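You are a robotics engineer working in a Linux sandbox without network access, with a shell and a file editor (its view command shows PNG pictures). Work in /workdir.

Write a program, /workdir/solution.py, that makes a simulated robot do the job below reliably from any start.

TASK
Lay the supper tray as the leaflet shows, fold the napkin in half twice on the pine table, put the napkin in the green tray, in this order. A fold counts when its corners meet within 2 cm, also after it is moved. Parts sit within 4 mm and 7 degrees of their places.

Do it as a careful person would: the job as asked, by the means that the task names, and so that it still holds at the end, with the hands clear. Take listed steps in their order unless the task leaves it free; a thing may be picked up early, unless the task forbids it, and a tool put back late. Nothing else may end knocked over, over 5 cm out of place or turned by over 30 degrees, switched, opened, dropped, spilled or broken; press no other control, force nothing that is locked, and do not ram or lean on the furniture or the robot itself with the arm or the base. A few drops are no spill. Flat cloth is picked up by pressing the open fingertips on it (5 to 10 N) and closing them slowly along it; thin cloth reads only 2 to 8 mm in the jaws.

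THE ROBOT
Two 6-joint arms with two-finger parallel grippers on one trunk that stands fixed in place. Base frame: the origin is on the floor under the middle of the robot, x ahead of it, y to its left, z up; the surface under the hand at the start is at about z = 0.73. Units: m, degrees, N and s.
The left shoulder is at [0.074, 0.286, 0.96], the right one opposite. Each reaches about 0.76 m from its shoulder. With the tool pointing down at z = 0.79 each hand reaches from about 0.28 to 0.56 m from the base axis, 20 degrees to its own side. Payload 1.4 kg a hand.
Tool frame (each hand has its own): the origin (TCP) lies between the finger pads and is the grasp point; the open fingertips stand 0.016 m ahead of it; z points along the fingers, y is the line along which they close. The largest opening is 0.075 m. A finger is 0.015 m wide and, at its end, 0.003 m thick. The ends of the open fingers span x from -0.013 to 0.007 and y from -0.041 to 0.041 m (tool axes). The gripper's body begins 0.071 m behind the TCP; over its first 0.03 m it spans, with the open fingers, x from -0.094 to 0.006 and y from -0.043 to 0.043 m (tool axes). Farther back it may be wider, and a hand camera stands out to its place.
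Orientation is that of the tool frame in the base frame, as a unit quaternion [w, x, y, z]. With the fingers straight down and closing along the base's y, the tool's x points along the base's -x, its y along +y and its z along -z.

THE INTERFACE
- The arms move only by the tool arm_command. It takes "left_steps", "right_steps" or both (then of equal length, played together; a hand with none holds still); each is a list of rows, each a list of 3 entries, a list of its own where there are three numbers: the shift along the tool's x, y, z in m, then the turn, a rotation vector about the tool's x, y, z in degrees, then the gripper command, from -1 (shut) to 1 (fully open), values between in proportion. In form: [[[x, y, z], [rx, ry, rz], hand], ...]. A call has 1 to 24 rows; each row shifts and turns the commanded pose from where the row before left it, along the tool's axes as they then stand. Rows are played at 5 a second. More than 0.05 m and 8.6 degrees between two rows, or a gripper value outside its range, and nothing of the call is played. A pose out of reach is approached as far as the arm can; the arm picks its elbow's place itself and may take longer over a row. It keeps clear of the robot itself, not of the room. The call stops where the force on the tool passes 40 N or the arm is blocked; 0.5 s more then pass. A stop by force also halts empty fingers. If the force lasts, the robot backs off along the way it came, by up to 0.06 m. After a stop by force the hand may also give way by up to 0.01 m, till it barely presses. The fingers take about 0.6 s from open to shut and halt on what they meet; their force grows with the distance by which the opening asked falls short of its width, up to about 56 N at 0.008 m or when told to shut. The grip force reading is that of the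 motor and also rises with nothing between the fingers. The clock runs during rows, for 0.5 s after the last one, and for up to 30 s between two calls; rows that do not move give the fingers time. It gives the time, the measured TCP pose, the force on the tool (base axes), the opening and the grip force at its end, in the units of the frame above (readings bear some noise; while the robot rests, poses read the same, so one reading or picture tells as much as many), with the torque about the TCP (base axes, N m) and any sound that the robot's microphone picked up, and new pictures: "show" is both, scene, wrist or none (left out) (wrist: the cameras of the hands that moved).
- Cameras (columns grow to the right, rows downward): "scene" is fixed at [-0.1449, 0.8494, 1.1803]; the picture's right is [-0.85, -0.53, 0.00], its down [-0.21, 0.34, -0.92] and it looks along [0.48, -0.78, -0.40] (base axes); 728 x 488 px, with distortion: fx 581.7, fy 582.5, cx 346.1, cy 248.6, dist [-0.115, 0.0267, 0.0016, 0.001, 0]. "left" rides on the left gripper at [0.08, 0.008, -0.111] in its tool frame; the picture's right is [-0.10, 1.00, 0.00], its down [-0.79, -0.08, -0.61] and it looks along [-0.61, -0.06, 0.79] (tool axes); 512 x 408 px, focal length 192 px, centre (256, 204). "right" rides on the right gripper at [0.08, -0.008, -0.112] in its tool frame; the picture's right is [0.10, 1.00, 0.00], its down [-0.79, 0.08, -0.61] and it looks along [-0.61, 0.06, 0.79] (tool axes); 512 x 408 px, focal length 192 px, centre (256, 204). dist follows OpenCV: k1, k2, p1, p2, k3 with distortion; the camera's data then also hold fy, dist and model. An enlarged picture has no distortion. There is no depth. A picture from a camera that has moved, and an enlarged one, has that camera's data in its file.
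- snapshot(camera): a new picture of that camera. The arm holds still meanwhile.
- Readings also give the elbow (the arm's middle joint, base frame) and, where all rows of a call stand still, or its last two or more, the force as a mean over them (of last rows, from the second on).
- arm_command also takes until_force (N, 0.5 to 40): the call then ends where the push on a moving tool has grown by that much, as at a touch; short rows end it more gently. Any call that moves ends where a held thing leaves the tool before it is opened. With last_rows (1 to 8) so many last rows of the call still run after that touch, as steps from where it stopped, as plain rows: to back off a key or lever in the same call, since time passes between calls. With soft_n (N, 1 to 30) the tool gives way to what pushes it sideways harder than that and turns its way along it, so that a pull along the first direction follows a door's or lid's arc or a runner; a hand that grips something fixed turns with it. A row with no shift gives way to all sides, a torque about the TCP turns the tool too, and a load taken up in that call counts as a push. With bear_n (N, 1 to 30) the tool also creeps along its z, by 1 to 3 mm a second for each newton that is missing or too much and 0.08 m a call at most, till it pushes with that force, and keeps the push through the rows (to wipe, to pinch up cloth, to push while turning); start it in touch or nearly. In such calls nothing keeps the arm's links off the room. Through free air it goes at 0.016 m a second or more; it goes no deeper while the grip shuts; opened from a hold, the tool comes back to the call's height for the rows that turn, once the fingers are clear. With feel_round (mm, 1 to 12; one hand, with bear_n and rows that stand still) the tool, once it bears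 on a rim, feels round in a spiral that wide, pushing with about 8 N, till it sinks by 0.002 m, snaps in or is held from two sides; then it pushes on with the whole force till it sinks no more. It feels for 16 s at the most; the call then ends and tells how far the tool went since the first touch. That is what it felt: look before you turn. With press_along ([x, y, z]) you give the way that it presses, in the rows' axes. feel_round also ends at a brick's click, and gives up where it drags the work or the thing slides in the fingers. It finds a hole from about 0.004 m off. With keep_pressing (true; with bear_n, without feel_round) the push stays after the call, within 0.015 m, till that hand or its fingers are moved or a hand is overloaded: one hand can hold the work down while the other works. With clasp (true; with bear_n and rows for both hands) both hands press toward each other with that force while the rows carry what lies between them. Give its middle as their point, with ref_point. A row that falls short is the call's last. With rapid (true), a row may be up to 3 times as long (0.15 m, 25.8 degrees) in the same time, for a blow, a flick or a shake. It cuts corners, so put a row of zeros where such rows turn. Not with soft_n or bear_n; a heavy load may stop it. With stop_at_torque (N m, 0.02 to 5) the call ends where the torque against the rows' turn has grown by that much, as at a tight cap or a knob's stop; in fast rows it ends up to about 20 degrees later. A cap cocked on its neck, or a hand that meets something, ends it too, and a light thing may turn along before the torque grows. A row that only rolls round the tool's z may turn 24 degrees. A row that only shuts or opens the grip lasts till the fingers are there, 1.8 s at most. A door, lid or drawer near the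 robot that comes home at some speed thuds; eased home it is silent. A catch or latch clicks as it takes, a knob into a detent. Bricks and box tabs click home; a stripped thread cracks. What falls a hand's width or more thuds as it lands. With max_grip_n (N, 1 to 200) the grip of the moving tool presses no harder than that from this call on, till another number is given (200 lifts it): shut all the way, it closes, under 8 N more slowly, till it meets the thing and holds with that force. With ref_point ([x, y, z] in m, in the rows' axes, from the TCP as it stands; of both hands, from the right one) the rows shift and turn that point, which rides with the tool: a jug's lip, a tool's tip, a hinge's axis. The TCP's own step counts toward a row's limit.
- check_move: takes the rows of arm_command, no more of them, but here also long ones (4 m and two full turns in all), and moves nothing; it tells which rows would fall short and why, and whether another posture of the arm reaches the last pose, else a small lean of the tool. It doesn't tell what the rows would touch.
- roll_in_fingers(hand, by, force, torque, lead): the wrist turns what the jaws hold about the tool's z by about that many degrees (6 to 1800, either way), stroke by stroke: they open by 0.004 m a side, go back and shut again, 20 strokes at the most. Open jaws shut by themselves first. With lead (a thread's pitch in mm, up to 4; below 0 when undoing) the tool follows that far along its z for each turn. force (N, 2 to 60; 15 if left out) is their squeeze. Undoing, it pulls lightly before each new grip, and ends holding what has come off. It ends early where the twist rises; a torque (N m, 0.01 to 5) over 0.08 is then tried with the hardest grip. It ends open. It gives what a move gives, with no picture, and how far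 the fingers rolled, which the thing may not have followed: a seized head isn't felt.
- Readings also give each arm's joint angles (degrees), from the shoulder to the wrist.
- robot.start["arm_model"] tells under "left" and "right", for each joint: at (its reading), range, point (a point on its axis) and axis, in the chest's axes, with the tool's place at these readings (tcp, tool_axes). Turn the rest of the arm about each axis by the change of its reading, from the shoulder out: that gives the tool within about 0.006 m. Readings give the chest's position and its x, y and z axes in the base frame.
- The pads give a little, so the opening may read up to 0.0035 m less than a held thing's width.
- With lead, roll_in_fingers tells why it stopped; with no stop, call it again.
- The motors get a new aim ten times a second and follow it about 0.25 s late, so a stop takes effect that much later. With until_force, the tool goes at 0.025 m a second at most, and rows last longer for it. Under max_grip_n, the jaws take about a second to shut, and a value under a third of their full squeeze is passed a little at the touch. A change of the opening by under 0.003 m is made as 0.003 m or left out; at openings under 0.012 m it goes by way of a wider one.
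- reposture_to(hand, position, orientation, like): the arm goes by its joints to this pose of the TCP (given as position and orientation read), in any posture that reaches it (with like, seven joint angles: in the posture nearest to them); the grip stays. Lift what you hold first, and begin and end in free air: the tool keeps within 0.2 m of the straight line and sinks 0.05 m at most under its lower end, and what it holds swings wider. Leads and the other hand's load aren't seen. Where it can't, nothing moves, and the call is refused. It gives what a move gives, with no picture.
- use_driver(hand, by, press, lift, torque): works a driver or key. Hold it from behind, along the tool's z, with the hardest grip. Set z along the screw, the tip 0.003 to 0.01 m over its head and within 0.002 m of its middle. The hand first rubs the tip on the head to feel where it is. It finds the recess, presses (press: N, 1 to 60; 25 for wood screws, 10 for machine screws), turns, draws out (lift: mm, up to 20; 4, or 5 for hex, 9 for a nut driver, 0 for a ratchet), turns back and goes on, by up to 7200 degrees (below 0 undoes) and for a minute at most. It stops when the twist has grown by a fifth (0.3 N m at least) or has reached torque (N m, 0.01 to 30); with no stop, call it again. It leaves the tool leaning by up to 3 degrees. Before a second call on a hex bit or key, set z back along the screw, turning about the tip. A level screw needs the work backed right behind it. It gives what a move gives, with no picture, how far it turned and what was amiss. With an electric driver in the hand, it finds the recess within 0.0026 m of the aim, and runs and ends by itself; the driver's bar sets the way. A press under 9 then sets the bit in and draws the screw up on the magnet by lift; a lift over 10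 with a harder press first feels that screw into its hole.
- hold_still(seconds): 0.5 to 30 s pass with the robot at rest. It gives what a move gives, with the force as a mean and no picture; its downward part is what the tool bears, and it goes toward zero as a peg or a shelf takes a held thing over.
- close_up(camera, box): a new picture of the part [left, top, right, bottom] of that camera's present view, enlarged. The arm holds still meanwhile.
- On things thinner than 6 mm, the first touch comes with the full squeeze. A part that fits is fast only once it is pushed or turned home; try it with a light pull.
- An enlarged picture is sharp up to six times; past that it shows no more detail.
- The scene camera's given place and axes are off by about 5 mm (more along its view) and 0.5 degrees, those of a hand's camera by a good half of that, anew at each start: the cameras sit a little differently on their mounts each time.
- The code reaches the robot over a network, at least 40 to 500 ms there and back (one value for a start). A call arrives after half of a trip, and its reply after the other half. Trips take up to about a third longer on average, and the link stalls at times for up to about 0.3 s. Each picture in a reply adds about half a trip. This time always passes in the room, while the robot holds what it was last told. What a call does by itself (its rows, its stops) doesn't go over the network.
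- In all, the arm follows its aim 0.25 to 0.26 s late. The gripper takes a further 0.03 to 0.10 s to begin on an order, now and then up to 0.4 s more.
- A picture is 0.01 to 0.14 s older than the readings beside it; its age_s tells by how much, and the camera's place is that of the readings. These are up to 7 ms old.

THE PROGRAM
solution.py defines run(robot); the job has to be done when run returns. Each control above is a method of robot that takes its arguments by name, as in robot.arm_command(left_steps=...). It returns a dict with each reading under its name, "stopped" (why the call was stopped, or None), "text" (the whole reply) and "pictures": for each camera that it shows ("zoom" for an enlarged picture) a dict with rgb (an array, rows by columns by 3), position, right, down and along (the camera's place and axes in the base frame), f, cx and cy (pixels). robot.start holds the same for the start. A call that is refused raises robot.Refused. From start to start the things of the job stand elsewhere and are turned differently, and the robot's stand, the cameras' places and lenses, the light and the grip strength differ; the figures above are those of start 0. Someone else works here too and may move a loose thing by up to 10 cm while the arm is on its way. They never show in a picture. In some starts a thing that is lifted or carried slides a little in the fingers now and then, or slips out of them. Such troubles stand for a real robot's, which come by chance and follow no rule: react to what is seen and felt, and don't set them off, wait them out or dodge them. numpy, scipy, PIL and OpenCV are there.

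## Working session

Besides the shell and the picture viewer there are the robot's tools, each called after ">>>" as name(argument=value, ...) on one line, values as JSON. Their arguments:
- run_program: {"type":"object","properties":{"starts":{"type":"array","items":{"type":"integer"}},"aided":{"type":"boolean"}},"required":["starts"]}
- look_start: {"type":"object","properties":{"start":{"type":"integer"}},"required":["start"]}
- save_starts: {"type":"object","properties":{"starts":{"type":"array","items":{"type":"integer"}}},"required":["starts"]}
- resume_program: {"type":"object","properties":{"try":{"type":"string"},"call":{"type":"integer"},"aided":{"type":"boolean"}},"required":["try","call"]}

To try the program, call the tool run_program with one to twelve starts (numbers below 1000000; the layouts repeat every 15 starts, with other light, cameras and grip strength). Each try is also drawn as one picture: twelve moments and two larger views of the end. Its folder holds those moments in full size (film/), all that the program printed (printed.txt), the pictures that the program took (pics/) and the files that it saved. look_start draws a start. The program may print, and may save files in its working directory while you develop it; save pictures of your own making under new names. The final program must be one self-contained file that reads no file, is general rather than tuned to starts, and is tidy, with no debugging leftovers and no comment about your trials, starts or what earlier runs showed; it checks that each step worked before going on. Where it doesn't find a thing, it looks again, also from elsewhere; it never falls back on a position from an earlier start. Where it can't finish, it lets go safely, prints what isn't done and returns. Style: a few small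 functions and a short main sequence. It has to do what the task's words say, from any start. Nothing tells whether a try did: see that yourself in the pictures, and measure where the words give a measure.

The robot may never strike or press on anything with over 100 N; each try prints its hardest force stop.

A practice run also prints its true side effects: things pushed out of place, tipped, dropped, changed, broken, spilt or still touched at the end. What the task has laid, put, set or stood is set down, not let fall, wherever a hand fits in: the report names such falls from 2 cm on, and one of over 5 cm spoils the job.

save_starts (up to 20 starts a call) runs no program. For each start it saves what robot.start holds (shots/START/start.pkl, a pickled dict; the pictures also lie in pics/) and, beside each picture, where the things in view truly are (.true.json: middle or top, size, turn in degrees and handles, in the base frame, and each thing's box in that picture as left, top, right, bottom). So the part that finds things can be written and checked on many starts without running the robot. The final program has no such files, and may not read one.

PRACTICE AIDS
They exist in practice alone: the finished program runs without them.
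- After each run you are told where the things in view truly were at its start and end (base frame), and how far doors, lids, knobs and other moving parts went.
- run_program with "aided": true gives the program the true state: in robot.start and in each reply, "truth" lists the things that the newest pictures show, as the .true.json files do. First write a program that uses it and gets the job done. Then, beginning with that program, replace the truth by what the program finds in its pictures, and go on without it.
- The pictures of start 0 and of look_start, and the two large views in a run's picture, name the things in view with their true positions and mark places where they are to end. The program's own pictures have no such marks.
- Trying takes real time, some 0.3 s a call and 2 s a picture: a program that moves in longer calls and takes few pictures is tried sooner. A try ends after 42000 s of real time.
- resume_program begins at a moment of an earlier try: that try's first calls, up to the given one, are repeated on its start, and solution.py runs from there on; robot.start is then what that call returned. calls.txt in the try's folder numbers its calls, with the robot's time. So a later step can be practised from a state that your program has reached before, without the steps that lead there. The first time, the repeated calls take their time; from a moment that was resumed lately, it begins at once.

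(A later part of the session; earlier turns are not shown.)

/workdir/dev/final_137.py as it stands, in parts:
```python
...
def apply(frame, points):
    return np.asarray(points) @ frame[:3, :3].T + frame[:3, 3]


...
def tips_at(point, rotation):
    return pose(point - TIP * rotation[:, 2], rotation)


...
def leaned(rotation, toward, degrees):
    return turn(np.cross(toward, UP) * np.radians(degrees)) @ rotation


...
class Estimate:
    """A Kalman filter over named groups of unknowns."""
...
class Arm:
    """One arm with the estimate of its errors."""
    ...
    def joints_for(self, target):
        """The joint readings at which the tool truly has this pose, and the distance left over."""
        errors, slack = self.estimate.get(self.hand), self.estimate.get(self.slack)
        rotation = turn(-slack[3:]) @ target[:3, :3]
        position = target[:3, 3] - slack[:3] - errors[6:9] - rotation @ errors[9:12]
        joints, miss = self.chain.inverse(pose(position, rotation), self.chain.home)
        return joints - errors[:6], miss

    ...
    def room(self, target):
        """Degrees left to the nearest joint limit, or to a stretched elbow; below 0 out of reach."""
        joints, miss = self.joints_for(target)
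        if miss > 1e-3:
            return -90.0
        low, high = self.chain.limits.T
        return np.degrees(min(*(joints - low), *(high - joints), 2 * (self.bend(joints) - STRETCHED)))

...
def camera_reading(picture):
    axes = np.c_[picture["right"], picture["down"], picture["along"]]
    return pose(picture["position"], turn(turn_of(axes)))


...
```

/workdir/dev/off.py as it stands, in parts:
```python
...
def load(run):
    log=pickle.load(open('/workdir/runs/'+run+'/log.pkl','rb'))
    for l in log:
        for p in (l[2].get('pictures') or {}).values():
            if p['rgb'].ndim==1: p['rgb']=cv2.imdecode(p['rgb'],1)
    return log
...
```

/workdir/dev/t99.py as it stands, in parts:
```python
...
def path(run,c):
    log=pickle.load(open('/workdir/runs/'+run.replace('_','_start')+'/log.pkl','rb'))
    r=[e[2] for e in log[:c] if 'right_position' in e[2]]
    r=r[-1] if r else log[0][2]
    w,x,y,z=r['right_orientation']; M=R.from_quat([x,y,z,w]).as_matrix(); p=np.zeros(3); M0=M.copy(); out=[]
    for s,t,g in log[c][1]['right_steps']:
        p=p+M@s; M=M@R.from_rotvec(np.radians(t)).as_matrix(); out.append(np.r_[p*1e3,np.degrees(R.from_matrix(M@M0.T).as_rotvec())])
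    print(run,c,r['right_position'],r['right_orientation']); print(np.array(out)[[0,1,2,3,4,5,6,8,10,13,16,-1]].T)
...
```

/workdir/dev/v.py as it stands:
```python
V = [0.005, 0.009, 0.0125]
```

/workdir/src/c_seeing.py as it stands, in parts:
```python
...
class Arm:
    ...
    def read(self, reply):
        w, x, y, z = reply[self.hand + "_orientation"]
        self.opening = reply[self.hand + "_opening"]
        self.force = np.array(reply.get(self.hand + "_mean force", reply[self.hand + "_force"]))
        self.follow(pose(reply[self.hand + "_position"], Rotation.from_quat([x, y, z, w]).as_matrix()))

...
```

```bash
cd /workdir; sed -n '1,130p' src/c_seeing.py; cat runs/137_start755/pics/275_right.json; grep -n "def clearance" -B2 -A16 src/*.py; grep -n "def hand_points" -A14 src/*.py
```

```text
# ---------------------------------------------------------------- seeing

class Arm:
    """One arm with the estimate of its errors."""

    # Joint offsets, shift of the base, shift of the tool, shift and turn of the camera.
    SIGMA = np.r_[np.radians([0.5, 1, 1, 4, 3, 4]), [0.02] * 3, [0.006] * 3, [0.003] * 3, [0.005] * 3]
    # What those leave unexplained; it changes as the joints move.
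    SLACK = np.array([0.0012] * 3 + [0.004] * 3)

    def __init__(self, robot, hand, estimate):
        start = robot.start
        self.robot, self.hand, self.estimate, self.slack = robot, hand, estimate, hand + " slack"
        self.chain = Chain(start["arm_model"][hand], np.array(start["chest position"]))
        self.joints, self.side = self.chain.home, 1 if hand == "left" else -1
        estimate.reset(hand, 0.0, self.SIGMA)
        estimate.reset(self.slack, 0.0, self.SLACK)
        self.read(start)
        self.aim, self.asked, self.load = self.reading, self.opening, 0.0
        self.mount = np.linalg.inv(self.reading) @ camera_reading(start["pictures"][hand])
        self.gains = colour_gains(start["pictures"][hand]["rgb"])
        self.anchor()

    def anchor(self):
        """Take in that the fingertips lie within some millimetres of their reading."""
        def residuals(mean):
            return (self.tool(mean=mean) - self.reading)[:3, 3] / 0.007
        self.estimate.update(residuals, [self.hand], 9)

    def read(self, reply):
        w, x, y, z = reply[self.hand + "_orientation"]
        self.opening = reply[self.hand + "_opening"]
        self.force = np.array(reply.get(self.hand + "_mean force", reply[self.hand + "_force"]))
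        self.follow(pose(reply[self.hand + "_position"], Rotation.from_quat([x, y, z, w]).as_matrix()))

    def follow(self, reading):
        joints = self.chain.inverse(reading, self.joints)[0]
        kept = np.exp(-np.linalg.norm(joints - self.joints))
        self.estimate.fade(self.slack, kept, self.SLACK * np.sqrt(1 - kept ** 2))
        self.reading, self.joints = reading, joints

    def tool(self, joints=None, mean=None):
        errors, slack = self.estimate.get(self.hand, mean), self.estimate.get(self.slack, mean)
        frame = self.chain.forward((self.joints if joints is None else joints) + errors[:6])[0]
        return pose(apply(frame, errors[9:12]) + errors[6:9] + slack[:3], turn(slack[3:]) @ frame[:3, :3])

    def camera_in_tool(self, mean=None):
        errors = self.estimate.get(self.hand, mean)
        return pose(self.mount[:3, 3] + errors[12:15], turn(errors[15:]) @ self.mount[:3, :3])

    def joints_for(self, target):
        """The joint readings at which the tool truly has this pose, and the distance left over."""
        errors, slack = self.estimate.get(self.hand), self.estimate.get(self.slack)
        rotation = turn(-slack[3:]) @ target[:3, :3]
        position = target[:3, 3] - slack[:3] - errors[6:9] - rotation @ errors[9:12]
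        joints, miss = self.chain.inverse(pose(position, rotation), self.chain.home)
        return joints - errors[:6], miss

    def reading_for(self, target):
        joints = self.joints_for(target)[0]
        return self.chain.forward(joints)[0] @ np.linalg.inv(self.tool(joints)) @ target

    def bend(self, joints):
        """The elbow's angle, less a margin for how far the wrist truly lies from where it reads."""
        shift = np.r_[self.estimate.get(self.hand)[6:9], 0, 0, 0]
        change = np.linalg.pinv(self.chain.forward(joints)[1])[2] @ shift
        return joints[2] + min(0.75 * change, -0.5 * change)

    def room(self, target):
        """Degrees left to the nearest joint limit, or to a stretched elbow; below 0 out of reach."""
        joints, miss = self.joints_for(target)
        if miss > 1e-3:
            return -90.0
        low, high = self.chain.limits.T
        return np.degrees(min(*(joints - low), *(high - joints), 2 * (self.bend(joints) - STRETCHED)))

    def nearer(self, target, by):
        return shifted(target, by * unit((self.chain.points[0] - target[:3, 3]) * (1, 1, 0)))

    def check_reach(self, target):
        if self.room(target) < 0 and self.room(self.nearer(target, 0.012)) < 0:
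            raise Failed("a pose is out of reach")

    def drawn_in(self, reading):
        """This reading, or one nearer to the shoulder if it would stretch the elbow."""
        for _ in range(20):
            if self.bend(self.chain.inverse(reading, self.joints)[0]) > STRETCHED - 0.02:
                break
            reading = self.nearer(reading, 0.004)
        return reading


def camera_reading(picture):
    axes = np.c_[picture["right"], picture["down"], picture["along"]]
    return pose(picture["position"], turn(turn_of(axes)))


def hues(rgb):
    """How far each pixel tends to yellow rather than blue, and to red rather than green."""
    r, g, b = np.moveaxis(np.log(rgb + 6), -1, 0)
    return g - b, r - 1.45 * g + 0.45 * b


def colour_gains(rgb):
    """The gains that take out a camera's colour cast and dimness: roughly by the grey gripper, then by the pine."""
    rgb, (height, width) = cv2.blur(np.float32(rgb), (3, 3)), rgb.shape[:2]
    gripper = rgb[int(0.7 * height):, int(0.4 * width):int(0.6 * width)].mean(axis=(0, 1))
    gains = GRIPPER_GREY / gripper * gripper[1]
    for _ in range(3):
        warm, tint = hues(rgb * gains)
        woody = (rgb[..., 0] > 45) & (rgb[..., 0] < 250) & (np.abs(tint - PINE_TINT) < 0.17) & (warm > 0.25)
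        if woody.mean() > 0.02:
            excess = np.median(warm[woody]) - PINE_WARMTH
            gains *= np.exp([PINE_TINT - np.median(tint[woody]) - 0.45 * excess, 0, excess])
            gains *= max(1, PINE_LIGHT / np.median(rgb[woody, 1])) / gains[1]
    return np.float32(gains)


class View:
    """A picture from a hand's camera. It is to be used before that hand moves on."""

    def __init__(self, arm, picture):
        arm.follow(camera_reading(picture) @ np.linalg.inv(arm.mount))
        self.arm, self.f, self.centre = arm, picture["f"], np.array([picture["cx"], picture["cy"]]) - 0.5
        self.rgb = cv2.GaussianBlur(picture["rgb"] * arm.gains, (0, 0), 0.7)

    def camera(self, mean=None):
        return self.arm.tool(mean=mean) @ self.arm.camera_in_tool(mean)

    def pixels(self, points, camera=None):
{"position": [0.4527, -0.0523, 0.8197], "right": [-0.1626, 0.9856, -0.0466], "down": [0.4491, 0.116, 0.886], "along": [0.8786, 0.1231, -0.4614], "f": 191.9, "cx": 256.0, "cy": 204.0, "age_s": 0.023}src/f_finding.py-22-
src/f_finding.py-23-
src/f_finding.py:24:def clearance(estimate, points, but=None):
src/f_finding.py-25-    """How far the points stay from the wall, the leaflet and the vessels."""
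src/f_finding.py-26-    gaps = [points[:, 1].min() - estimate.get("wall")[0], box_gaps(estimate, points, ["leaflet"]).min()]
src/f_finding.py-27-    for name in VESSELS.keys() & estimate.slots.keys() - {but}:
src/f_finding.py-28-        x, y, z = (points - estimate.get(name)[:3]).T
src/f_finding.py-29-        gaps.append(np.maximum(np.hypot(x, y) - VESSELS[name].radius, z - VESSELS[name].height).min())
src/f_finding.py-30-    return min(gaps)
src/f_finding.py-31-
src/f_finding.py-32-
src/f_finding.py-33-def plan_way(arm, begin, end, points, heights, load=None):
src/f_finding.py-34-    """The lowest, and then the straightest, way on which these points of the tool pass the other things."""
src/f_finding.py-35-    def gap(frame):
src/f_finding.py-36-        return clearance(arm.estimate, apply(frame, points), load)
src/f_finding.py-37-
src/f_finding.py-38-    way = (end - begin)[:3, 3]
src/f_finding.py-39-    halfway = arm.tool((arm.joints_for(begin)[0] + arm.joints_for(end)[0]) / 2)[:3, :3]
src/f_finding.py-40-    asides = sorted(np.arange(-6, 7) * 0.02, key=abs)
src/f_finding.py:8:def hand_points(opening):
src/f_finding.py-9-    """Points all over the hand, in the tool's frame."""
src/f_finding.py-10-    return np.concatenate([np.linspace(a, b, 5) for piece in gripper_pieces(opening) + WRIST
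src/f_finding.py-11-                           for a, b in itertools.combinations(np.array(piece), 2)])
src/f_finding.py-12-
src/f_finding.py-13-
src/f_finding.py-14-def box_gaps(estimate, points, names):
src/f_finding.py-15-    """How far each point stays from the nearest of these boxes."""
src/f_finding.py-16-    gaps = np.ones(len(points))
src/f_finding.py-17-    for name in estimate.slots.keys() & names:
src/f_finding.py-18-        local, box = apply(np.linalg.inv(estimate.where(name)), points), BOXES[name]
src/f_finding.py-19-        beside = (np.abs(local[:, :2] - np.outer(local[:, 2], (box.slope, 0))) - box.half).max(axis=1)
src/f_finding.py-20-        gaps = np.minimum(gaps, np.maximum(beside, local[:, 2] - box.height))
src/f_finding.py-21-    return gaps
src/f_finding.py-22-
```

```bash
cd /workdir/dev; cat > t178.py <<'E'
import sys,json,pickle,numpy as np,types
sys.path.insert(0,'/workdir/dev')
import final_137 as S
np.set_printoptions(precision=3,suppress=True)
for s,ids in ((755,(254,275,298,305)),(745,(271,286,309,318))):
    st=pickle.load(open(f'/workdir/shots/{s}/start.pkl','rb')); r=types.SimpleNamespace(start=st)
    arm=S.Arm(r,'right',S.Estimate())
    for i in ids:
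        j=json.load(open(f'/workdir/runs/137_start{s}/pics/{i}_right.json'))
        T=S.camera_reading(j)@np.linalg.inv(arm.mount); tp=S.apply(T,(0,0,S.TIP))
        q=arm.joints_for(T)[0]
        print(s,i,'tip',tp,'z',T[:3,2],'tilt %.0f'%np.degrees(np.arccos(-T[2,2])),'room %.1f'%arm.room(T),np.round(np.degrees(q)))
        if i in (275,286,305,318):
            for more in (0,4,8,12,16):
                R=S.leaned(T[:3,:3],S.AHEAD,more)
                print('    more',more,'tilt %.0f'%np.degrees(np.arccos(-R[2,2])),[round(arm.room(S.tips_at(tp+(0,dy,dz),R)),1) for dy,dz in ((0,0),(-0.008,0.027),(-0.043,0.045),(-0.147,0.045))])
E
python3 t178.py; sed -n '263,300p' ../runs/137_start755/calls.txt | tr '\n' ';'
```

```text
755 254 tip [ 0.557 -0.01   0.778] z [ 0.394  0.046 -0.918] tilt 23 room 28.2 [ 31.  69.  39.  50. 100.  26.]
755 275 tip [ 0.578 -0.036  0.738] z [ 0.422  0.026 -0.906] tilt 25 room 36.0 [ 29.  72.  43.  42. 100.  22.]
    more 0 tilt 25 [np.float64(36.0), np.float64(38.7), np.float64(47.2), np.float64(57.3)]
    more 4 tilt 29 [np.float64(50.8), np.float64(53.7), np.float64(56.1), np.float64(65.3)]
    more 8 tilt 33 [np.float64(54.4), np.float64(58.3), np.float64(64.2), np.float64(72.1)]
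    more 12 tilt 37 [np.float64(57.1), np.float64(61.1), np.float64(66.8), np.float64(74.3)]
    more 16 tilt 41 [np.float64(59.1), np.float64(63.3), np.float64(68.9), np.float64(76.0)]
755 298 tip [ 0.562 -0.006  0.782] z [ 0.423  0.041 -0.905] tilt 25 room 28.3 [ 32.  69.  39.  49. 101.  27.]
755 305 tip [ 0.563 -0.034  0.738] z [ 0.45   0.024 -0.893] tilt 27 room 52.3 [ 30.  66.  57.  33. 102.  24.]
    more 0 tilt 27 [np.float64(52.3), np.float64(52.1), np.float64(54.3), np.float64(63.4)]
    more 4 tilt 31 [np.float64(55.8), np.float64(59.7), np.float64(62.3), np.float64(71.1)]
    more 8 tilt 35 [np.float64(58.6), np.float64(62.6), np.float64(68.3), np.float64(75.9)]
    more 12 tilt 39 [np.float64(60.6), np.float64(64.8), np.float64(70.4), np.float64(74.9)]
    more 16 tilt 43 [np.float64(62.1), np.float64(66.5), np.float64(70.6), np.float64(69.8)]
745 271 tip [ 0.52  -0.018  0.772] z [ 0.273 -0.007 -0.962] tilt 16 room 20.8 [33. 71. 35. 60. 99. 19.]
745 286 tip [ 0.544 -0.035  0.731] z [ 0.306 -0.014 -0.952] tilt 18 room 21.7 [ 31.  76.  36.  53. 100.  16.]
    more 0 tilt 18 [np.float64(21.7), np.float64(25.9), np.float64(37.5), np.float64(49.2)]
    more 4 tilt 22 [np.float64(45.5), np.float64(43.2), np.float64(46.3), np.float64(57.0)]
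    more 8 tilt 26 [np.float64(52.9), np.float64(51.8), np.float64(54.3), np.float64(64.5)]
    more 12 tilt 30 [np.float64(56.2), np.float64(59.8), np.float64(62.0), np.float64(72.0)]
    more 16 tilt 34 [np.float64(58.8), np.float64(62.9), np.float64(68.9), np.float64(76.7)]
745 309 tip [ 0.527 -0.005  0.777] z [ 0.323  0.013 -0.946] tilt 19 room 23.9 [ 34.  70.  37.  57. 100.  19.]
745 318 tip [ 0.528 -0.035  0.733] z [ 0.314 -0.023 -0.949] tilt 18 room 40.8 [ 32.  70.  48.  47. 101.  16.]
    more 0 tilt 18 [np.float64(40.8), np.float64(38.5), np.float64(41.7), np.float64(52.5)]
    more 4 tilt 22 [np.float64(49.5), np.float64(47.1), np.float64(49.6), np.float64(59.9)]
    more 8 tilt 26 [np.float64(56.5), np.float64(54.9), np.float64(57.1), np.float64(67.2)]
    more 12 tilt 30 [np.float64(59.4), np.float64(62.3), np.float64(64.4), np.float64(74.5)]
    more 16 tilt 34 [np.float64(61.6), np.float64(65.8), np.float64(70.1), np.float64(71.7)]
```

```bash
cd /workdir/dev; awk '/napkin pressed/{f=1} f{print} /napkin FOLD2/{exit}' ../runs/135_start710/out.txt | cut -c1-260 | head -90; cat harness.py 2>/dev/null | head -150; cat build.py x.sh
```

```text
  napkin pressed [[0.679, -0.3, 0.732], [0.618, 0.017, 0.732], [0.618, 0.023, 0.731], [0.676, -0.294, 0.731]] 0.744 0.54
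   reaching right 1 1
#245 t=355.9 {'show': 'wrist'}  r7 [ 0.537 -0.01   0.796] F[0.3, 0.3, 0.8] o=52.1 g=0
   NOTE end 0 0
#246 t=357.4 {'max_grip_n': 200}  r2 [ 0.537 -0.01   0.769] F[2.2, 1.2, 0.4] o=52.1 g=0
   NOTE above [-1. -3.  0.]
#247 t=359.4   r6 [ 0.538 -0.011  0.748] F[0.0, -1.0, 10.5] o=51.8 g=0
   drift press [-0.8 -4.4  1.3][-0.1  0.5 -0.4]
#248 close_up {'camera': 'right', 'box': [126, 70, 386, 278]}
#249 t=362.8   r7 [ 0.539 -0.016  0.748] F[-0.6, -0.2, 6.1] o=21.7 g=1
   drift ease [-0.4  1.7 -0. ][0.5 0.  0.1]
#250 t=364.5   r4 [ 0.537 -0.018  0.751] F[2.3, 2.6, -0.4] o=21.7 g=0
#251 close_up {'camera': 'right', 'box': [126, 70, 386, 278]}
#252 t=366.1   r1 [ 0.538 -0.019  0.751] F[3.2, 2.1, -0.5] o=21.7 g=0
   steer [ 0.3 -1.1 -2. ]
#253 t=367.9   r5 [ 0.541 -0.028  0.75 ] F[0.6, 0.9, 0.7] o=4.7 g=6
   HELD [4.7] [4.6]
#254 t=369.2   r2 [ 0.54  -0.028  0.752] F[-0.5, -0.3, 0.4] o=18.3 g=0
#255 t=370.3   r1 [ 0.548 -0.029  0.753] F[-3.1, -2.4, -0.3] o=18.3 g=0
   steer [ 1.5 -2.2  1.8]
#256 t=372.1   r5 [ 0.548 -0.03   0.753] F[0.8, 0.5, 1.8] o=3.7 g=17
   HELD [3.7] [7.6]
   NOTE unjam 3.7
#257 close_up {'camera': 'right', 'box': [126, 70, 386, 278]}
#258 snapshot {'camera': 'right'}
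  napkin scooped [[0.676, -0.292, 0.732], [0.603, 0.015, 0.733], [0.603, 0.021, 0.731], [0.673, -0.287, 0.731]] 0.754 0.49
#259 snapshot {'camera': 'right'}
#260 close_up {'camera': 'scene', 'box': [213, 185, 329, 263]}
   reaching right 0 1
   reaching right 0 1
   reaching right 0 1
   reaching right 0 1
   reaching right 0 1
#261 t=380.0   r24 [ 0.58  -0.23   0.789] F[-0.1, -1.4, 0.0] o=3.1 g=13
#262 t=381.0 {'show': 'wrist'}  r1 [ 0.584 -0.229  0.792] F[-4.4, -1.2, -0.9] o=3.1 g=13
   NOTE end 3 7
   NOTE surplus 0.0
   reaching right 0 1
   reaching right 0 1
#263 t=383.3   r6 [ 0.598 -0.265  0.771] F[0.0, 0.0, 0.3] o=3.1 g=12
  napkin down [[0.677, -0.297, 0.731], [0.651, -0.215, 0.757], [0.652, -0.215, 0.742], [0.673, -0.287, 0.731]] 0.773 0.26
   reaching right 0 1
#264 t=384.6   r2 [ 0.597 -0.266  0.764] F[0.8, 0.3, -0.3] o=16.1 g=0
   reaching right 0 1
   reaching right 0 1
#265 t=387.4   r10 [ 0.604 -0.322  0.8  ] F[-3.9, 0.3, -0.4] o=16.1 g=0
   reaching right 0 1
#266 t=389.5 {'show': 'wrist'}  r6 [ 0.587 -0.261  0.83 ] F[2.4, 0.3, -0.4] o=16.1 g=0
   NOTE ends [-12. 161.]
   NOTE gaps []
  napkin wings [[0.676, -0.297, 0.731], [0.684, -0.298, 0.731], [0.68, -0.284, 0.734], [0.673, -0.287, 0.731]] 0.76 0.28
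   reaching right 3 1
#267 t=391.0   r2 [ 0.622 -0.255  0.8  ] F[-1.7, -0.7, 0.8] o=27.9 g=0
#268 t=392.7   r4 [ 0.618 -0.255  0.759] F[0.7, 0.3, 0.1] o=27.9 g=0
#269 t=393.7   r1 [ 0.617 -0.252  0.755] F[-1.4, 0.2, 0.9] o=27.9 g=0
   steer [-2.  -0.7 -1.4]
#270 t=395.8   r6 [ 0.653 -0.28   0.758] F[-3.9, 0.4, -0.4] o=27.9 g=0
#271 t=397.7   r5 [ 0.652 -0.279  0.748] F[-2.9, 0.1, 8.9] o=27.9 g=0
   drift ease [-0.9  0.1 -0.2][-0.1  0.4 -0.1]
#272 t=399.6   r5 [ 0.652 -0.28   0.793] F[-0.4, 0.1, -0.3] o=27.9 g=0
#273 close_up {'camera': 'scene', 'box': [248, 153, 366, 232]}
#274 t=403.6 {'show': 'wrist'}  l13 [0.362 0.161 1.027] F[-1.0, 0.6, -1.2] o=75.0 g=0 r13 [ 0.362 -0.142  1.029] F[-0.4, -0.4, -0.3] o=75.0 g=0
   fit r tray 59 57 57 0.12 arm [ 0.3 -0.2  0. ] [-0.1 -0.1 -0. ] at [ 0.3821 -0.281   0.73  ] [-0.   0.  -0.4]
   fit r green tray 40 40 40 0.12 arm [-0.2 -0.6  0.8] [ 0.1 -0.   0. ] at [0.4061 0.3008 0.73  ] [ 0.   0.  14.7]
   fit l green tray 69 69 69 0.12 arm [-0.   0.5 -0.2] [ 0. -0.  0.] at [0.4061 0.3008 0.73  ] [ 0.   0.  14.7]
   fit l tray 75 73 71 0.12 arm [-0.1  0.4  0.4] [-0.1 -0.1  0.1] at [ 0.3821 -0.281   0.73  ] [-0.   0.  -0.4]
   corners [[676, -124], [499, -157], [518, -311], [689, -298]] [1, 1, 1, 1]
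  napkin seen [[0.677, -0.296, 0.731], [0.685, -0.298, 0.732], [0.682, -0.283, 0.735], [0.674, -0.287, 0.731]] 0.759 0.28
  napkin FOLD2 [[0.677, -0.296, 0.731], [0.685, -0.298, 0.732], [0.682, -0.283, 0.735], [0.674, -0.287, 0.731]] 0.759 0.28
"""build.py final | build.py a.py+b.py+.. [RUN:CALL ...] -> solution.py ; RUN:CALL embeds the state after that call (resume(r) restores it)"""
import sys,glob,pickle,zlib,base64,numpy as np
src=''.join(open(f).read() for f in sorted(glob.glob('/workdir/src/*.py')))
a=sys.argv[1:]
if a==['final']: out=''.join(l for l in src.splitlines(True) if not l.rstrip().endswith('# DEV')).rstrip()+'\n'
else:
    out=src+open('/workdir/dev/head.py').read(); B={}
    for x in a[1:]:
        run,call=x.split(':'); log=pickle.load(open('/workdir/runs/%s/log.pkl'%run.replace('_','_start'),'rb')); call=int(call)
        s={k:v for k,v in log[0][2].items() if k not in('truth','text')}
        s['pictures']={c:{**p,'rgb':np.zeros_like(p['rgb'])} for c,p in s['pictures'].items()}
        T={}
        for e in log[:call+1]:
            for t in e[2].get('truth') or []: T[t['name']]=t
        r=[e[2] for e in log[:call+1] if 'left_position' in e[2]][-1]
        B[int(run.split('_')[1])]=(list(r['left_position'])+list(r['right_position']),base64.b64encode(zlib.compress(pickle.dumps((s,log[call+1][3],T)))).decode())
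    out+='\nBLOBS=%r\n'%B
    if a: out+=''.join(open('/workdir/dev/'+f).read() for f in a[0].split('+'))
compile(out,'solution.py','exec'); open('/workdir/solution.py','w').write(out); print(len(out.splitlines()),'lines')
#!/bin/bash
# x.sh exp.py 'V-dict' states...
echo "V = $2" > /workdir/dev/v.py; e=$1; shift; shift; python3 /workdir/dev/build.py $e+v.py "$@"
```

```bash
cd /workdir/dev; cat > t179.py <<'E'
import glob,re,itertools,numpy as np,pickle
np.set_printoptions(linewidth=220,suppress=True,precision=1)
rows=[]
fl=lambda x:np.array(x.split(),float)
for f in sorted(glob.glob('/workdir/runs/*_start*/out.txt')):
    run=int(f.split('/')[-2][:3]); s=int(f.split('start')[1].split('/')[0])
    t=open(f,errors='ignore').read()
    if run<89 or 'napkin scooped' not in t or 'napkin pressed' not in t: continue
    i=t.index('napkin pressed'); j=t.index('napkin scooped',i); seg=t[i:j]
    g=lambda key,at:np.array(eval(re.findall(r'napkin %s (\[\[.*\]\])'%key,t[at:])[0]))*1e3
    c=g('pressed',i); cs=g('scooped',j)
    y=(c[1]+c[2]-c[0]-c[3])[:2]; y/=np.linalg.norm(y); M=np.array([[y[1],-y[0]],y])
    H=re.findall(r'HELD \[(.*?)\] \[(.*?)\]',seg)
    if not H: continue
    dp=fl(re.findall(r'drift press \[(.*?)\]',seg)[0]); de=fl(re.findall(r'drift ease \[(.*?)\]',seg)[0])
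    e=re.findall(r'NOTE end (-?\d+) (-?\d+)',seg)[0]; k=re.findall(r'reaching right (\d+)',seg)[0]
    out=None
    m=re.findall(r'napkin (?:TRAY|FOLD2) (\[\[.*\]\])',t)
    if m: q=np.array(eval(m[-1]))*1e3; out=round(float(max(np.linalg.norm(a-b) for a,b in itertools.combinations(q,2))))
    rows.append(dict(run=run,s=s,o=float(H[0][0]),z=float(H[0][1]),L=(c[2]-c[1])[:2]@M.T,cz=c[1:3,2]-730,dp=dp[:2]@M.T,dpz=dp[2],de=de[:2]@M.T,e=tuple(map(int,e)),k=int(k),mv=((cs-c)[1:3,:2]@M.T).ravel(),out=out))
pickle.dump(rows,open('/tmp/r179.pkl','wb'))
rows.sort(key=lambda r:-r['o'])
for r in rows: print(r['run'],r['s'],'L%-2d'%(r['s']%15),'o',r['o'],'z',r['z'],'L',np.round(r['L']),'cz',np.round(r['cz']),'dp',r['dp'],'de',r['de'],r['e'],'k',r['k'],np.round(r['mv']),r['out'])
E
python3 t179.py | awk 'NR<=40 || NR%3==0'
```

```text
105 433 L13 o 10.5 z 9.5 L [-1.  7.] cz [3. 2.] dp [-1.1  0.4] de [0.2 2.9] (-1, -1) k 0 [-9.  4. -7.  7.] 67
105 442 L7  o 10.4 z 11.6 L [0. 6.] cz [3. 2.] dp [ 2.8 -0.9] de [1.2 2.7] (-4, -1) k 1 [-9.  9. -3.  6.] 19
115 427 L7  o 10.1 z 7.8 L [-4.  6.] cz [2. 2.] dp [ 0.6 -0.1] de [0.5 2.8] (-5, 2) k 2 [-17.   2.  -3.   6.] 24
89 338 L8  o 9.9 z 5.7 L [-3.  8.] cz [3. 2.] dp [-0.3 -0.9] de [0.2 2.7] (-1, 1) k 0 [-13.   2. -13.   7.] 34
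89 344 L14 o 9.9 z 4.3 L [-2.  5.] cz [2. 2.] dp [-1.3  0.5] de [0. 3.] (-5, -3) k 0 [-17.   7. -15.   8.] 12
106 433 L13 o 9.5 z 7.3 L [-2.  7.] cz [3. 2.] dp [-1.6  1.5] de [-0.   3.1] (0, -2) k 0 [ -7.   7. -25.   7.] 11
89 336 L6  o 9.4 z 6.2 L [-1.  7.] cz [1. 1.] dp [ 0.3 -2.8] de [0.2 1.6] (-4, -1) k 0 [-14.  -8. -17.   6.] 37
105 436 L1  o 9.2 z 6.1 L [-3.  7.] cz [3. 2.] dp [-1.2 -0.6] de [0.3 2.3] (-4, -1) k 0 [ -6.   3. -20.   4.] 12
98 349 L4  o 8.9 z 10.6 L [-9.  4.] cz [1. 1.] dp [0.8 0.2] de [0.6 3.1] (1, 5) k 0 [-10.   7.   1.  11.] None
115 544 L4  o 8.7 z 8.1 L [-4.  7.] cz [5. 9.] dp [ 2.6 -0.1] de [0.8 3.1] (5, 5) k 0 [ -6.   2. -15.   8.] 12
122 653 L8  o 8.6 z 6.8 L [-2.  7.] cz [2. 1.] dp [ 0.2 -0.5] de [0.7 2.7] (-2, 1) k 0 [ -3. -10. -16.  -2.] 13
115 604 L4  o 8.3 z 7.7 L [-5.  3.] cz [7. 1.] dp [ 1.1 -2.5] de [0.6 2.9] (4, 5) k 0 [-19.  10. -10.   6.] 36
98 347 L2  o 7.9 z 8.6 L [-8.  7.] cz [1. 2.] dp [ 0.4 -2.1] de [0.5 2.1] (-15, -1) k 0 [-21.  11.  -9.   5.] 18
106 422 L2  o 7.9 z 5.0 L [-13.   8.] cz [1. 1.] dp [-0.6 -0.4] de [0.3 2.7] (-8, -1) k 0 [-27.  10. -14. -12.] 33
122 654 L9  o 7.7 z 4.7 L [-8.  7.] cz [2. 1.] dp [-3.4  1.1] de [-0.3  3.5] (-3, 3) k 2 [-22. -14. -24.   4.] 23
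133 714 L9  o 7.0 z 4.8 L [-4.  7.] cz [2. 2.] dp [ 0.  -0.9] de [0.6 2.8] (-6, 1) k 1 [-14.   2. -17.   0.] 18
99 383 L8  o 6.8 z 8.5 L [-4.  5.] cz [2. 2.] dp [-0.4  0.2] de [0.4 3.1] (-4, -1) k 0 [-23.  19. -14.  12.] 47
105 440 L5  o 6.4 z 4.7 L [-4.  7.] cz [2. 2.] dp [ 0.1 -2.6] de [0.4 1.7] (-4, 0) k 2 [-15.   9. -18.   5.] 15
135 710 L5  o 4.7 z 4.6 L [1. 6.] cz [2. 1.] dp [-1.6 -4.2] de [-0.1  1.7] (0, 0) k 1 [-15.   1. -15.   1.] 25
133 709 L4  o 4.2 z 5.4 L [-3.  1.] cz [2. 1.] dp [ 2.7 -0.5] de [1.  3.3] (2, 6) k 0 [-15.   5. -16.   6.] 7
133 707 L2  o 3.7 z 4.4 L [-2.  3.] cz [2. 1.] dp [-1.4  3.6] de [-0.   3.5] (-3, -1) k 0 [-16.   6. -16.   4.] 11
135 686 L11 o 3.6 z 7.8 L [-4.  4.] cz [2. 2.] dp [-0.5 -0.1] de [0.3 2.7] (-4, -3) k 0 [-16.   1. -18.  -2.] 14
126 422 L2  o 3.4 z 5.5 L [-3.  6.] cz [2. 1.] dp [-1.   3.1] de [-0.   2.8] (-2, -1) k 0 [-17.  10. -25.   4.] 12
135 739 L4  o 3.3 z 6.3 L [-3.  2.] cz [8. 2.] dp [0.9 0.8] de [0.6 3. ] (6, 4) k 0 [-13.   6.  -8.   4.] 25
125 686 L11 o 3.2 z 7.1 L [-4.  4.] cz [2. 2.] dp [-0.   3.9] de [0.3 3.5] (-4, -2) k 0 [-14.   4. -18.   3.] 15
99 389 L14 o 3.1 z 9.4 L [-14.  14.] cz [2. 2.] dp [ 0.5 -1.5] de [0.7 2.1] (-20, 1) k 0 [-15.  14. -24.   1.] 19
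122 652 L7  o 3.1 z 5.0 L [-2.  5.] cz [2. 2.] dp [-1.5 -1.9] de [-0.   2.5] (-5, 1) k 2 [-16.   8. -15.   6.] 14
89 339 L9  o 3.0 z 5.2 L [-3.  8.] cz [2. 2.] dp [-3.7 -2.4] de [-0.5  3.1] (0, 2) k 2 [-16.  17. -20.  11.] 14
106 457 L7  o 3.0 z 7.6 L [-3.  5.] cz [2. 2.] dp [ 2.6 -0.8] de [1.4 2.4] (-5, 2) k 2 [-18.  11. -15.   6.] 14
122 647 L2  o 2.9 z 6.2 L [-7.  4.] cz [2. 2.] dp [0.2 2.3] de [0.3 3.3] (-7, -3) k 0 [-21.   1. -18.  -1.] 12
126 347 L2  o 2.9 z 3.9 L [-3.  5.] cz [2. 1.] dp [-1.5  0. ] de [-0.2  3.3] (-2, 0) k 0 [-18.   7. -21.   6.] 19
127 647 L2  o 2.9 z 6.0 L [-0.  6.] cz [3. 2.] dp [-1.1  0.3] de [0.  3.2] (-2, -1) k 0 [-19.   6. -23.   1.] 12
99 381 L6  o 2.8 z 7.0 L [-0.  6.] cz [2. 1.] dp [ 0.5 -1.1] de [0.8 2.5] (-7, 0) k 0 [-17.   6. -18.   5.] 10
99 394 L4  o 2.8 z 6.2 L [-8.  4.] cz [1. 1.] dp [-1.7 -0.2] de [-0.4  3.4] (3, 4) k 0 [-18.  13. -13.   9.] 12
105 427 L7  o 2.8 z 4.5 L [-3.  5.] cz [2. 2.] dp [-4.7 -1.9] de [-0.4  3.6] (-6, 1) k 2 [-14.  13. -19.  10.] 15
133 730 L10 o 2.8 z 4.3 L [4. 3.] cz [3. 1.] dp [-1.8 -2.7] de [-0.1  1.9] (-4, 1) k 0 [-13. -28. -19.   0.] 63
135 734 L14 o 2.8 z 4.8 L [-11.  14.] cz [3. 2.] dp [ 0.1 -1.5] de [0.7 2.2] (-11, -1) k 0 [-21.   1. -26.  -4.] 18
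135 741 L6  o 2.8 z 5.3 L [-4.  5.] cz [1. 1.] dp [-0.6  1.9] de [0.5 2.6] (-6, -2) k 0 [-19.  -0. -18.  -2.] 15
89 346 L1  o 2.7 z 6.8 L [-4.  7.] cz [2. 2.] dp [-1.7  1.2] de [-0.2  3.2] (-3, -1) k 0 [-15.  10. -21.   5.] 16
99 384 L9  o 2.7 z 8.7 L [-4.  8.] cz [2. 1.] dp [-4.6 -1.2] de [-0.5  2.6] (-3, 2) k 2 [-16.  12. -23.   6.] 15
99 386 L11 o 2.7 z 7.0 L [-3.  6.] cz [2. 1.] dp [-0.4  0.9] de [0.5 3. ] (-5, -1) k 0 [-15.   9. -17.   5.] 14
105 434 L14 o 2.7 z 8.9 L [-3.  6.] cz [2. 2.] dp [0.7 1.6] de [0.5 3.1] (-7, -3) k 0 [-21.  11. -18.   5.] 13
106 460 L10 o 2.7 z 8.4 L [-1.  7.] cz [2. 2.] dp [-1.1 -3.9] de [0.2 2.5] (-5, 2) k 0 [-17.  12. -16.   8.] 10
126 677 L2  o 2.7 z 4.5 L [-5.  5.] cz [2. 1.] dp [0.5 1.1] de [0.5 3.4] (-3, -2) k 0 [-21.   4. -18.   1.] 12
98 353 L8  o 2.6 z 7.9 L [-1.  6.] cz [3. 2.] dp [-1.2  3.9] de [0.2 2.7] (0, 0) k 0 [-17.  10. -17.   6.] 15
98 362 L2  o 2.6 z 5.5 L [-7. 10.] cz [3. 2.] dp [-1.1  3. ] de [0.3 3.6] (-4, -2) k 0 [-16.  13. -24.   5.] 14
99 380 L5  o 2.6 z 7.8 L [-4.  8.] cz [2. 2.] dp [-1.1 -0.9] de [0.2 3.4] (-4, 1) k 2 [-16.  18. -23.  11.] 14
100 401 L11 o 2.6 z 7.6 L [-1.  5.] cz [2. 2.] dp [-0.4  2.1] de [0.2 3.1] (-1, -3) k 0 [-15.   8. -15.   6.] 13
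106 442 L7  o 2.6 z 9.5 L [-0.  6.] cz [3. 2.] dp [-0.3  0.5] de [0.6 3.3] (-3, 0) k 1 [-15.  16. -13.  11.] 10
126 647 L2  o 2.6 z 5.1 L [-1.  7.] cz [2. 2.] dp [-1.4  2.4] de [-0.2  3.2] (-2, -2) k 0 [-17.   7. -21.   5.] 11
89 340 L10 o 2.5 z 5.9 L [-4.  7.] cz [3. 2.] dp [-0.7 -1.3] de [0.4 2.9] (-9, 3) k 2 [-16.  13. -22.   8.] 16
99 388 L13 o 2.5 z 7.4 L [-1.  7.] cz [3. 2.] dp [-3.9  1.2] de [-0.5  2.9] (-4, -3) k 0 [-22.   7. -22.   4.] 16
106 397 L7  o 2.5 z 9.3 L [-1.  4.] cz [2. 2.] dp [-1.8 -0.1] de [-0.   3.3] (-4, -1) k 1 [-16.  12. -21.   9.] 14
115 433 L13 o 2.5 z 8.3 L [-2.  4.] cz [2. 2.] dp [-1.9  1.1] de [-0.4  2.8] (-1, -3) k 0 [-18.   9. -16.   7.] 12
98 350 L5  o 2.4 z 8.1 L [-4.  8.] cz [3. 2.] dp [ 0.5 -1. ] de [0.5 2.6] (-6, 1) k 2 [-14.  15. -18.   7.] 15
100 406 L1  o 2.4 z 9.1 L [-5.  8.] cz [3. 2.] dp [-1.2  1.9] de [0.5 3.4] (-11, -2) k 0 [-18.  11. -16.   6.] 14
122 662 L2  o 2.4 z 6.5 L [-6.  4.] cz [2. 1.] dp [-4.  -0.5] de [-0.7  3.3] (-7, -2) k 0 [-17.   2. -19.  -1.] 11
89 341 L11 o 2.3 z 7.7 L [-3.  5.] cz [2. 2.] dp [-0.9  2.1] de [0.4 3.1] (-2, -1) k 0 [-15.   8. -13.   6.] 13
115 469 L4  o 2.3 z 6.2 L [-5.  9.] cz [8. 2.] dp [ 0.1 -1. ] de [0.4 2.8] (5, 7) k 0 [ -8.  11. -11.  11.] 17
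100 402 L12 o 2.2 z 7.3 L [0. 6.] cz [2. 1.] dp [-3.7  1.4] de [-0.5  2.6] (-5, -4) k 0 [-17.   6. -15.   5.] 18
106 458 L8  o 2.2 z 7.8 L [-0.  6.] cz [2. 1.] dp [-1.9 -0.3] de [-0.   3.1] (-1, 1) k 0 [-17.  10. -27.   7.] 19
122 649 L4  o 2.2 z 5.0 L [-1.  6.] cz [6. 5.] dp [-0.5 -0.3] de [0.1 2.9] (1, 4) k 0 [-12.  -6. -16.   7.] 12
122 655 L10 o 2.0 z 4.9 L [-25.  22.] cz [1. 2.] dp [-1.2 -1.7] de [0.5 1.8] (-11, 14) k 1 [-3.  4. -8.  2.] 45
105 422 L2  o 1.9 z 7.4 L [-33.  16.] cz [1. 2.] dp [ 0.4 -0.9] de [0.5 2.6] (-17, 11) k 0 [ -2.   5. -15. -21.] 50
135 731 L11 o 1.9 z 5.2 L [-13.  15.] cz [1. 2.] dp [-1.2  1.1] de [0.5 2.9] (-6, 1) k 0 [-10.   3. -21.   3.] 23
119 427 L7  o 1.8 z 9.4 L [-4.  6.] cz [2. 2.] dp [-1.9  0.1] de [-0.3  2.9] (-8, 2) k 2 [-30.   7. -32.   3.] 19
121 604 L4  o 1.7 z 5.7 L [-5.  3.] cz [7. 1.] dp [1.1 0.4] de [0.5 3.9] (4, 5) k 0 [-15.   5.  -6.   6.] 22
115 529 L4  o 0.0 z 6.2 L [-3.  2.] cz [3. 2.] dp [1.4 1. ] de [0.3 2.1] (5, 5) k 0 [-3.  8. -2.  6.] 19
```

```bash
cd /workdir/dev; cat > t180.py <<'E'
import pickle,numpy as np,glob,re
from scipy.stats import mannwhitneyu
R=[r for r in pickle.load(open('/tmp/r179.pkl','rb')) if not 116<=r['run']<=121]
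j=np.array([r['o']>4 for r in R]); print(len(R),j.sum())
F={'dpx':lambda r:r['dp'][0],'dpy':lambda r:r['dp'][1],'dey':lambda r:r['de'][1],'Lx':lambda r:r['L'][0],'Ly':lambda r:r['L'][1],'k':lambda r:r['k'],'z':lambda r:r['z'],'ex':lambda r:r['e'][0],'ex-Lx':lambda r:r['e'][0]-r['L'][0],'ey':lambda r:r['e'][1],'dpz':lambda r:r['dpz']}
for k,f in F.items():
    v=np.array([f(r) for r in R],float); print(k,'jam %.1f+-%.1f'%(v[j].mean(),v[j].std()),'ok %.1f+-%.1f'%(v[~j].mean(),v[~j].std()),'p %.3f'%mannwhitneyu(v[j],v[~j]).pvalue)
for nm,sel in (('jam',lambda r:r['o']>4),('thick',lambda r:2.05<r['o']<=4),('thin',lambda r:r['o']<=2.05)):
    o=[r['out'] for r in R if sel(r) and r['out']]; print(nm,len(o),sum(x>20 for x in o))
# merits of the carry's stations
M=[]
for f in sorted(glob.glob('/workdir/runs/1[23]*_start*/out.txt')):
    t=open(f,errors='ignore').read()
    if 'napkin wings' not in t or 'napkin scooped' not in t: continue
    j=t.index('napkin wings'); i=t.rindex('napkin scooped',0,j); m=[float(x) for x in re.findall(r'reaching right \d+ (\S+)',t[i:j])]
    if min(m)<1: print(f[14:26],m)
    M.append(min(m))
print(len(M))
E
python3 t180.py
```

```text
117 20
dpx jam 0.0+-1.5 ok -0.4+-1.6 p 0.319
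dpy jam -0.8+-1.4 ok 0.3+-1.7 p 0.040
dey jam 2.7+-0.5 ok 2.9+-0.5 p 0.245
Lx jam -3.9+-3.3 ok -3.8+-6.1 p 0.245
Ly jam 6.0+-1.8 ok 6.6+-4.2 p 0.698
k jam 0.5+-0.7 ok 0.5+-0.8 p 0.916
z jam 6.9+-2.1 ok 7.1+-1.9 p 0.555
ex jam -2.7+-4.3 ok -4.0+-4.3 p 0.193
ex-Lx jam 1.2+-4.5 ok -0.2+-6.2 p 0.115
ey jam 0.8+-2.6 ok 0.9+-3.7 p 0.772
dpz jam 3.2+-1.1 ok 3.2+-1.0 p 0.960
jam 19 9
thick 85 7
thin 12 9
40
```

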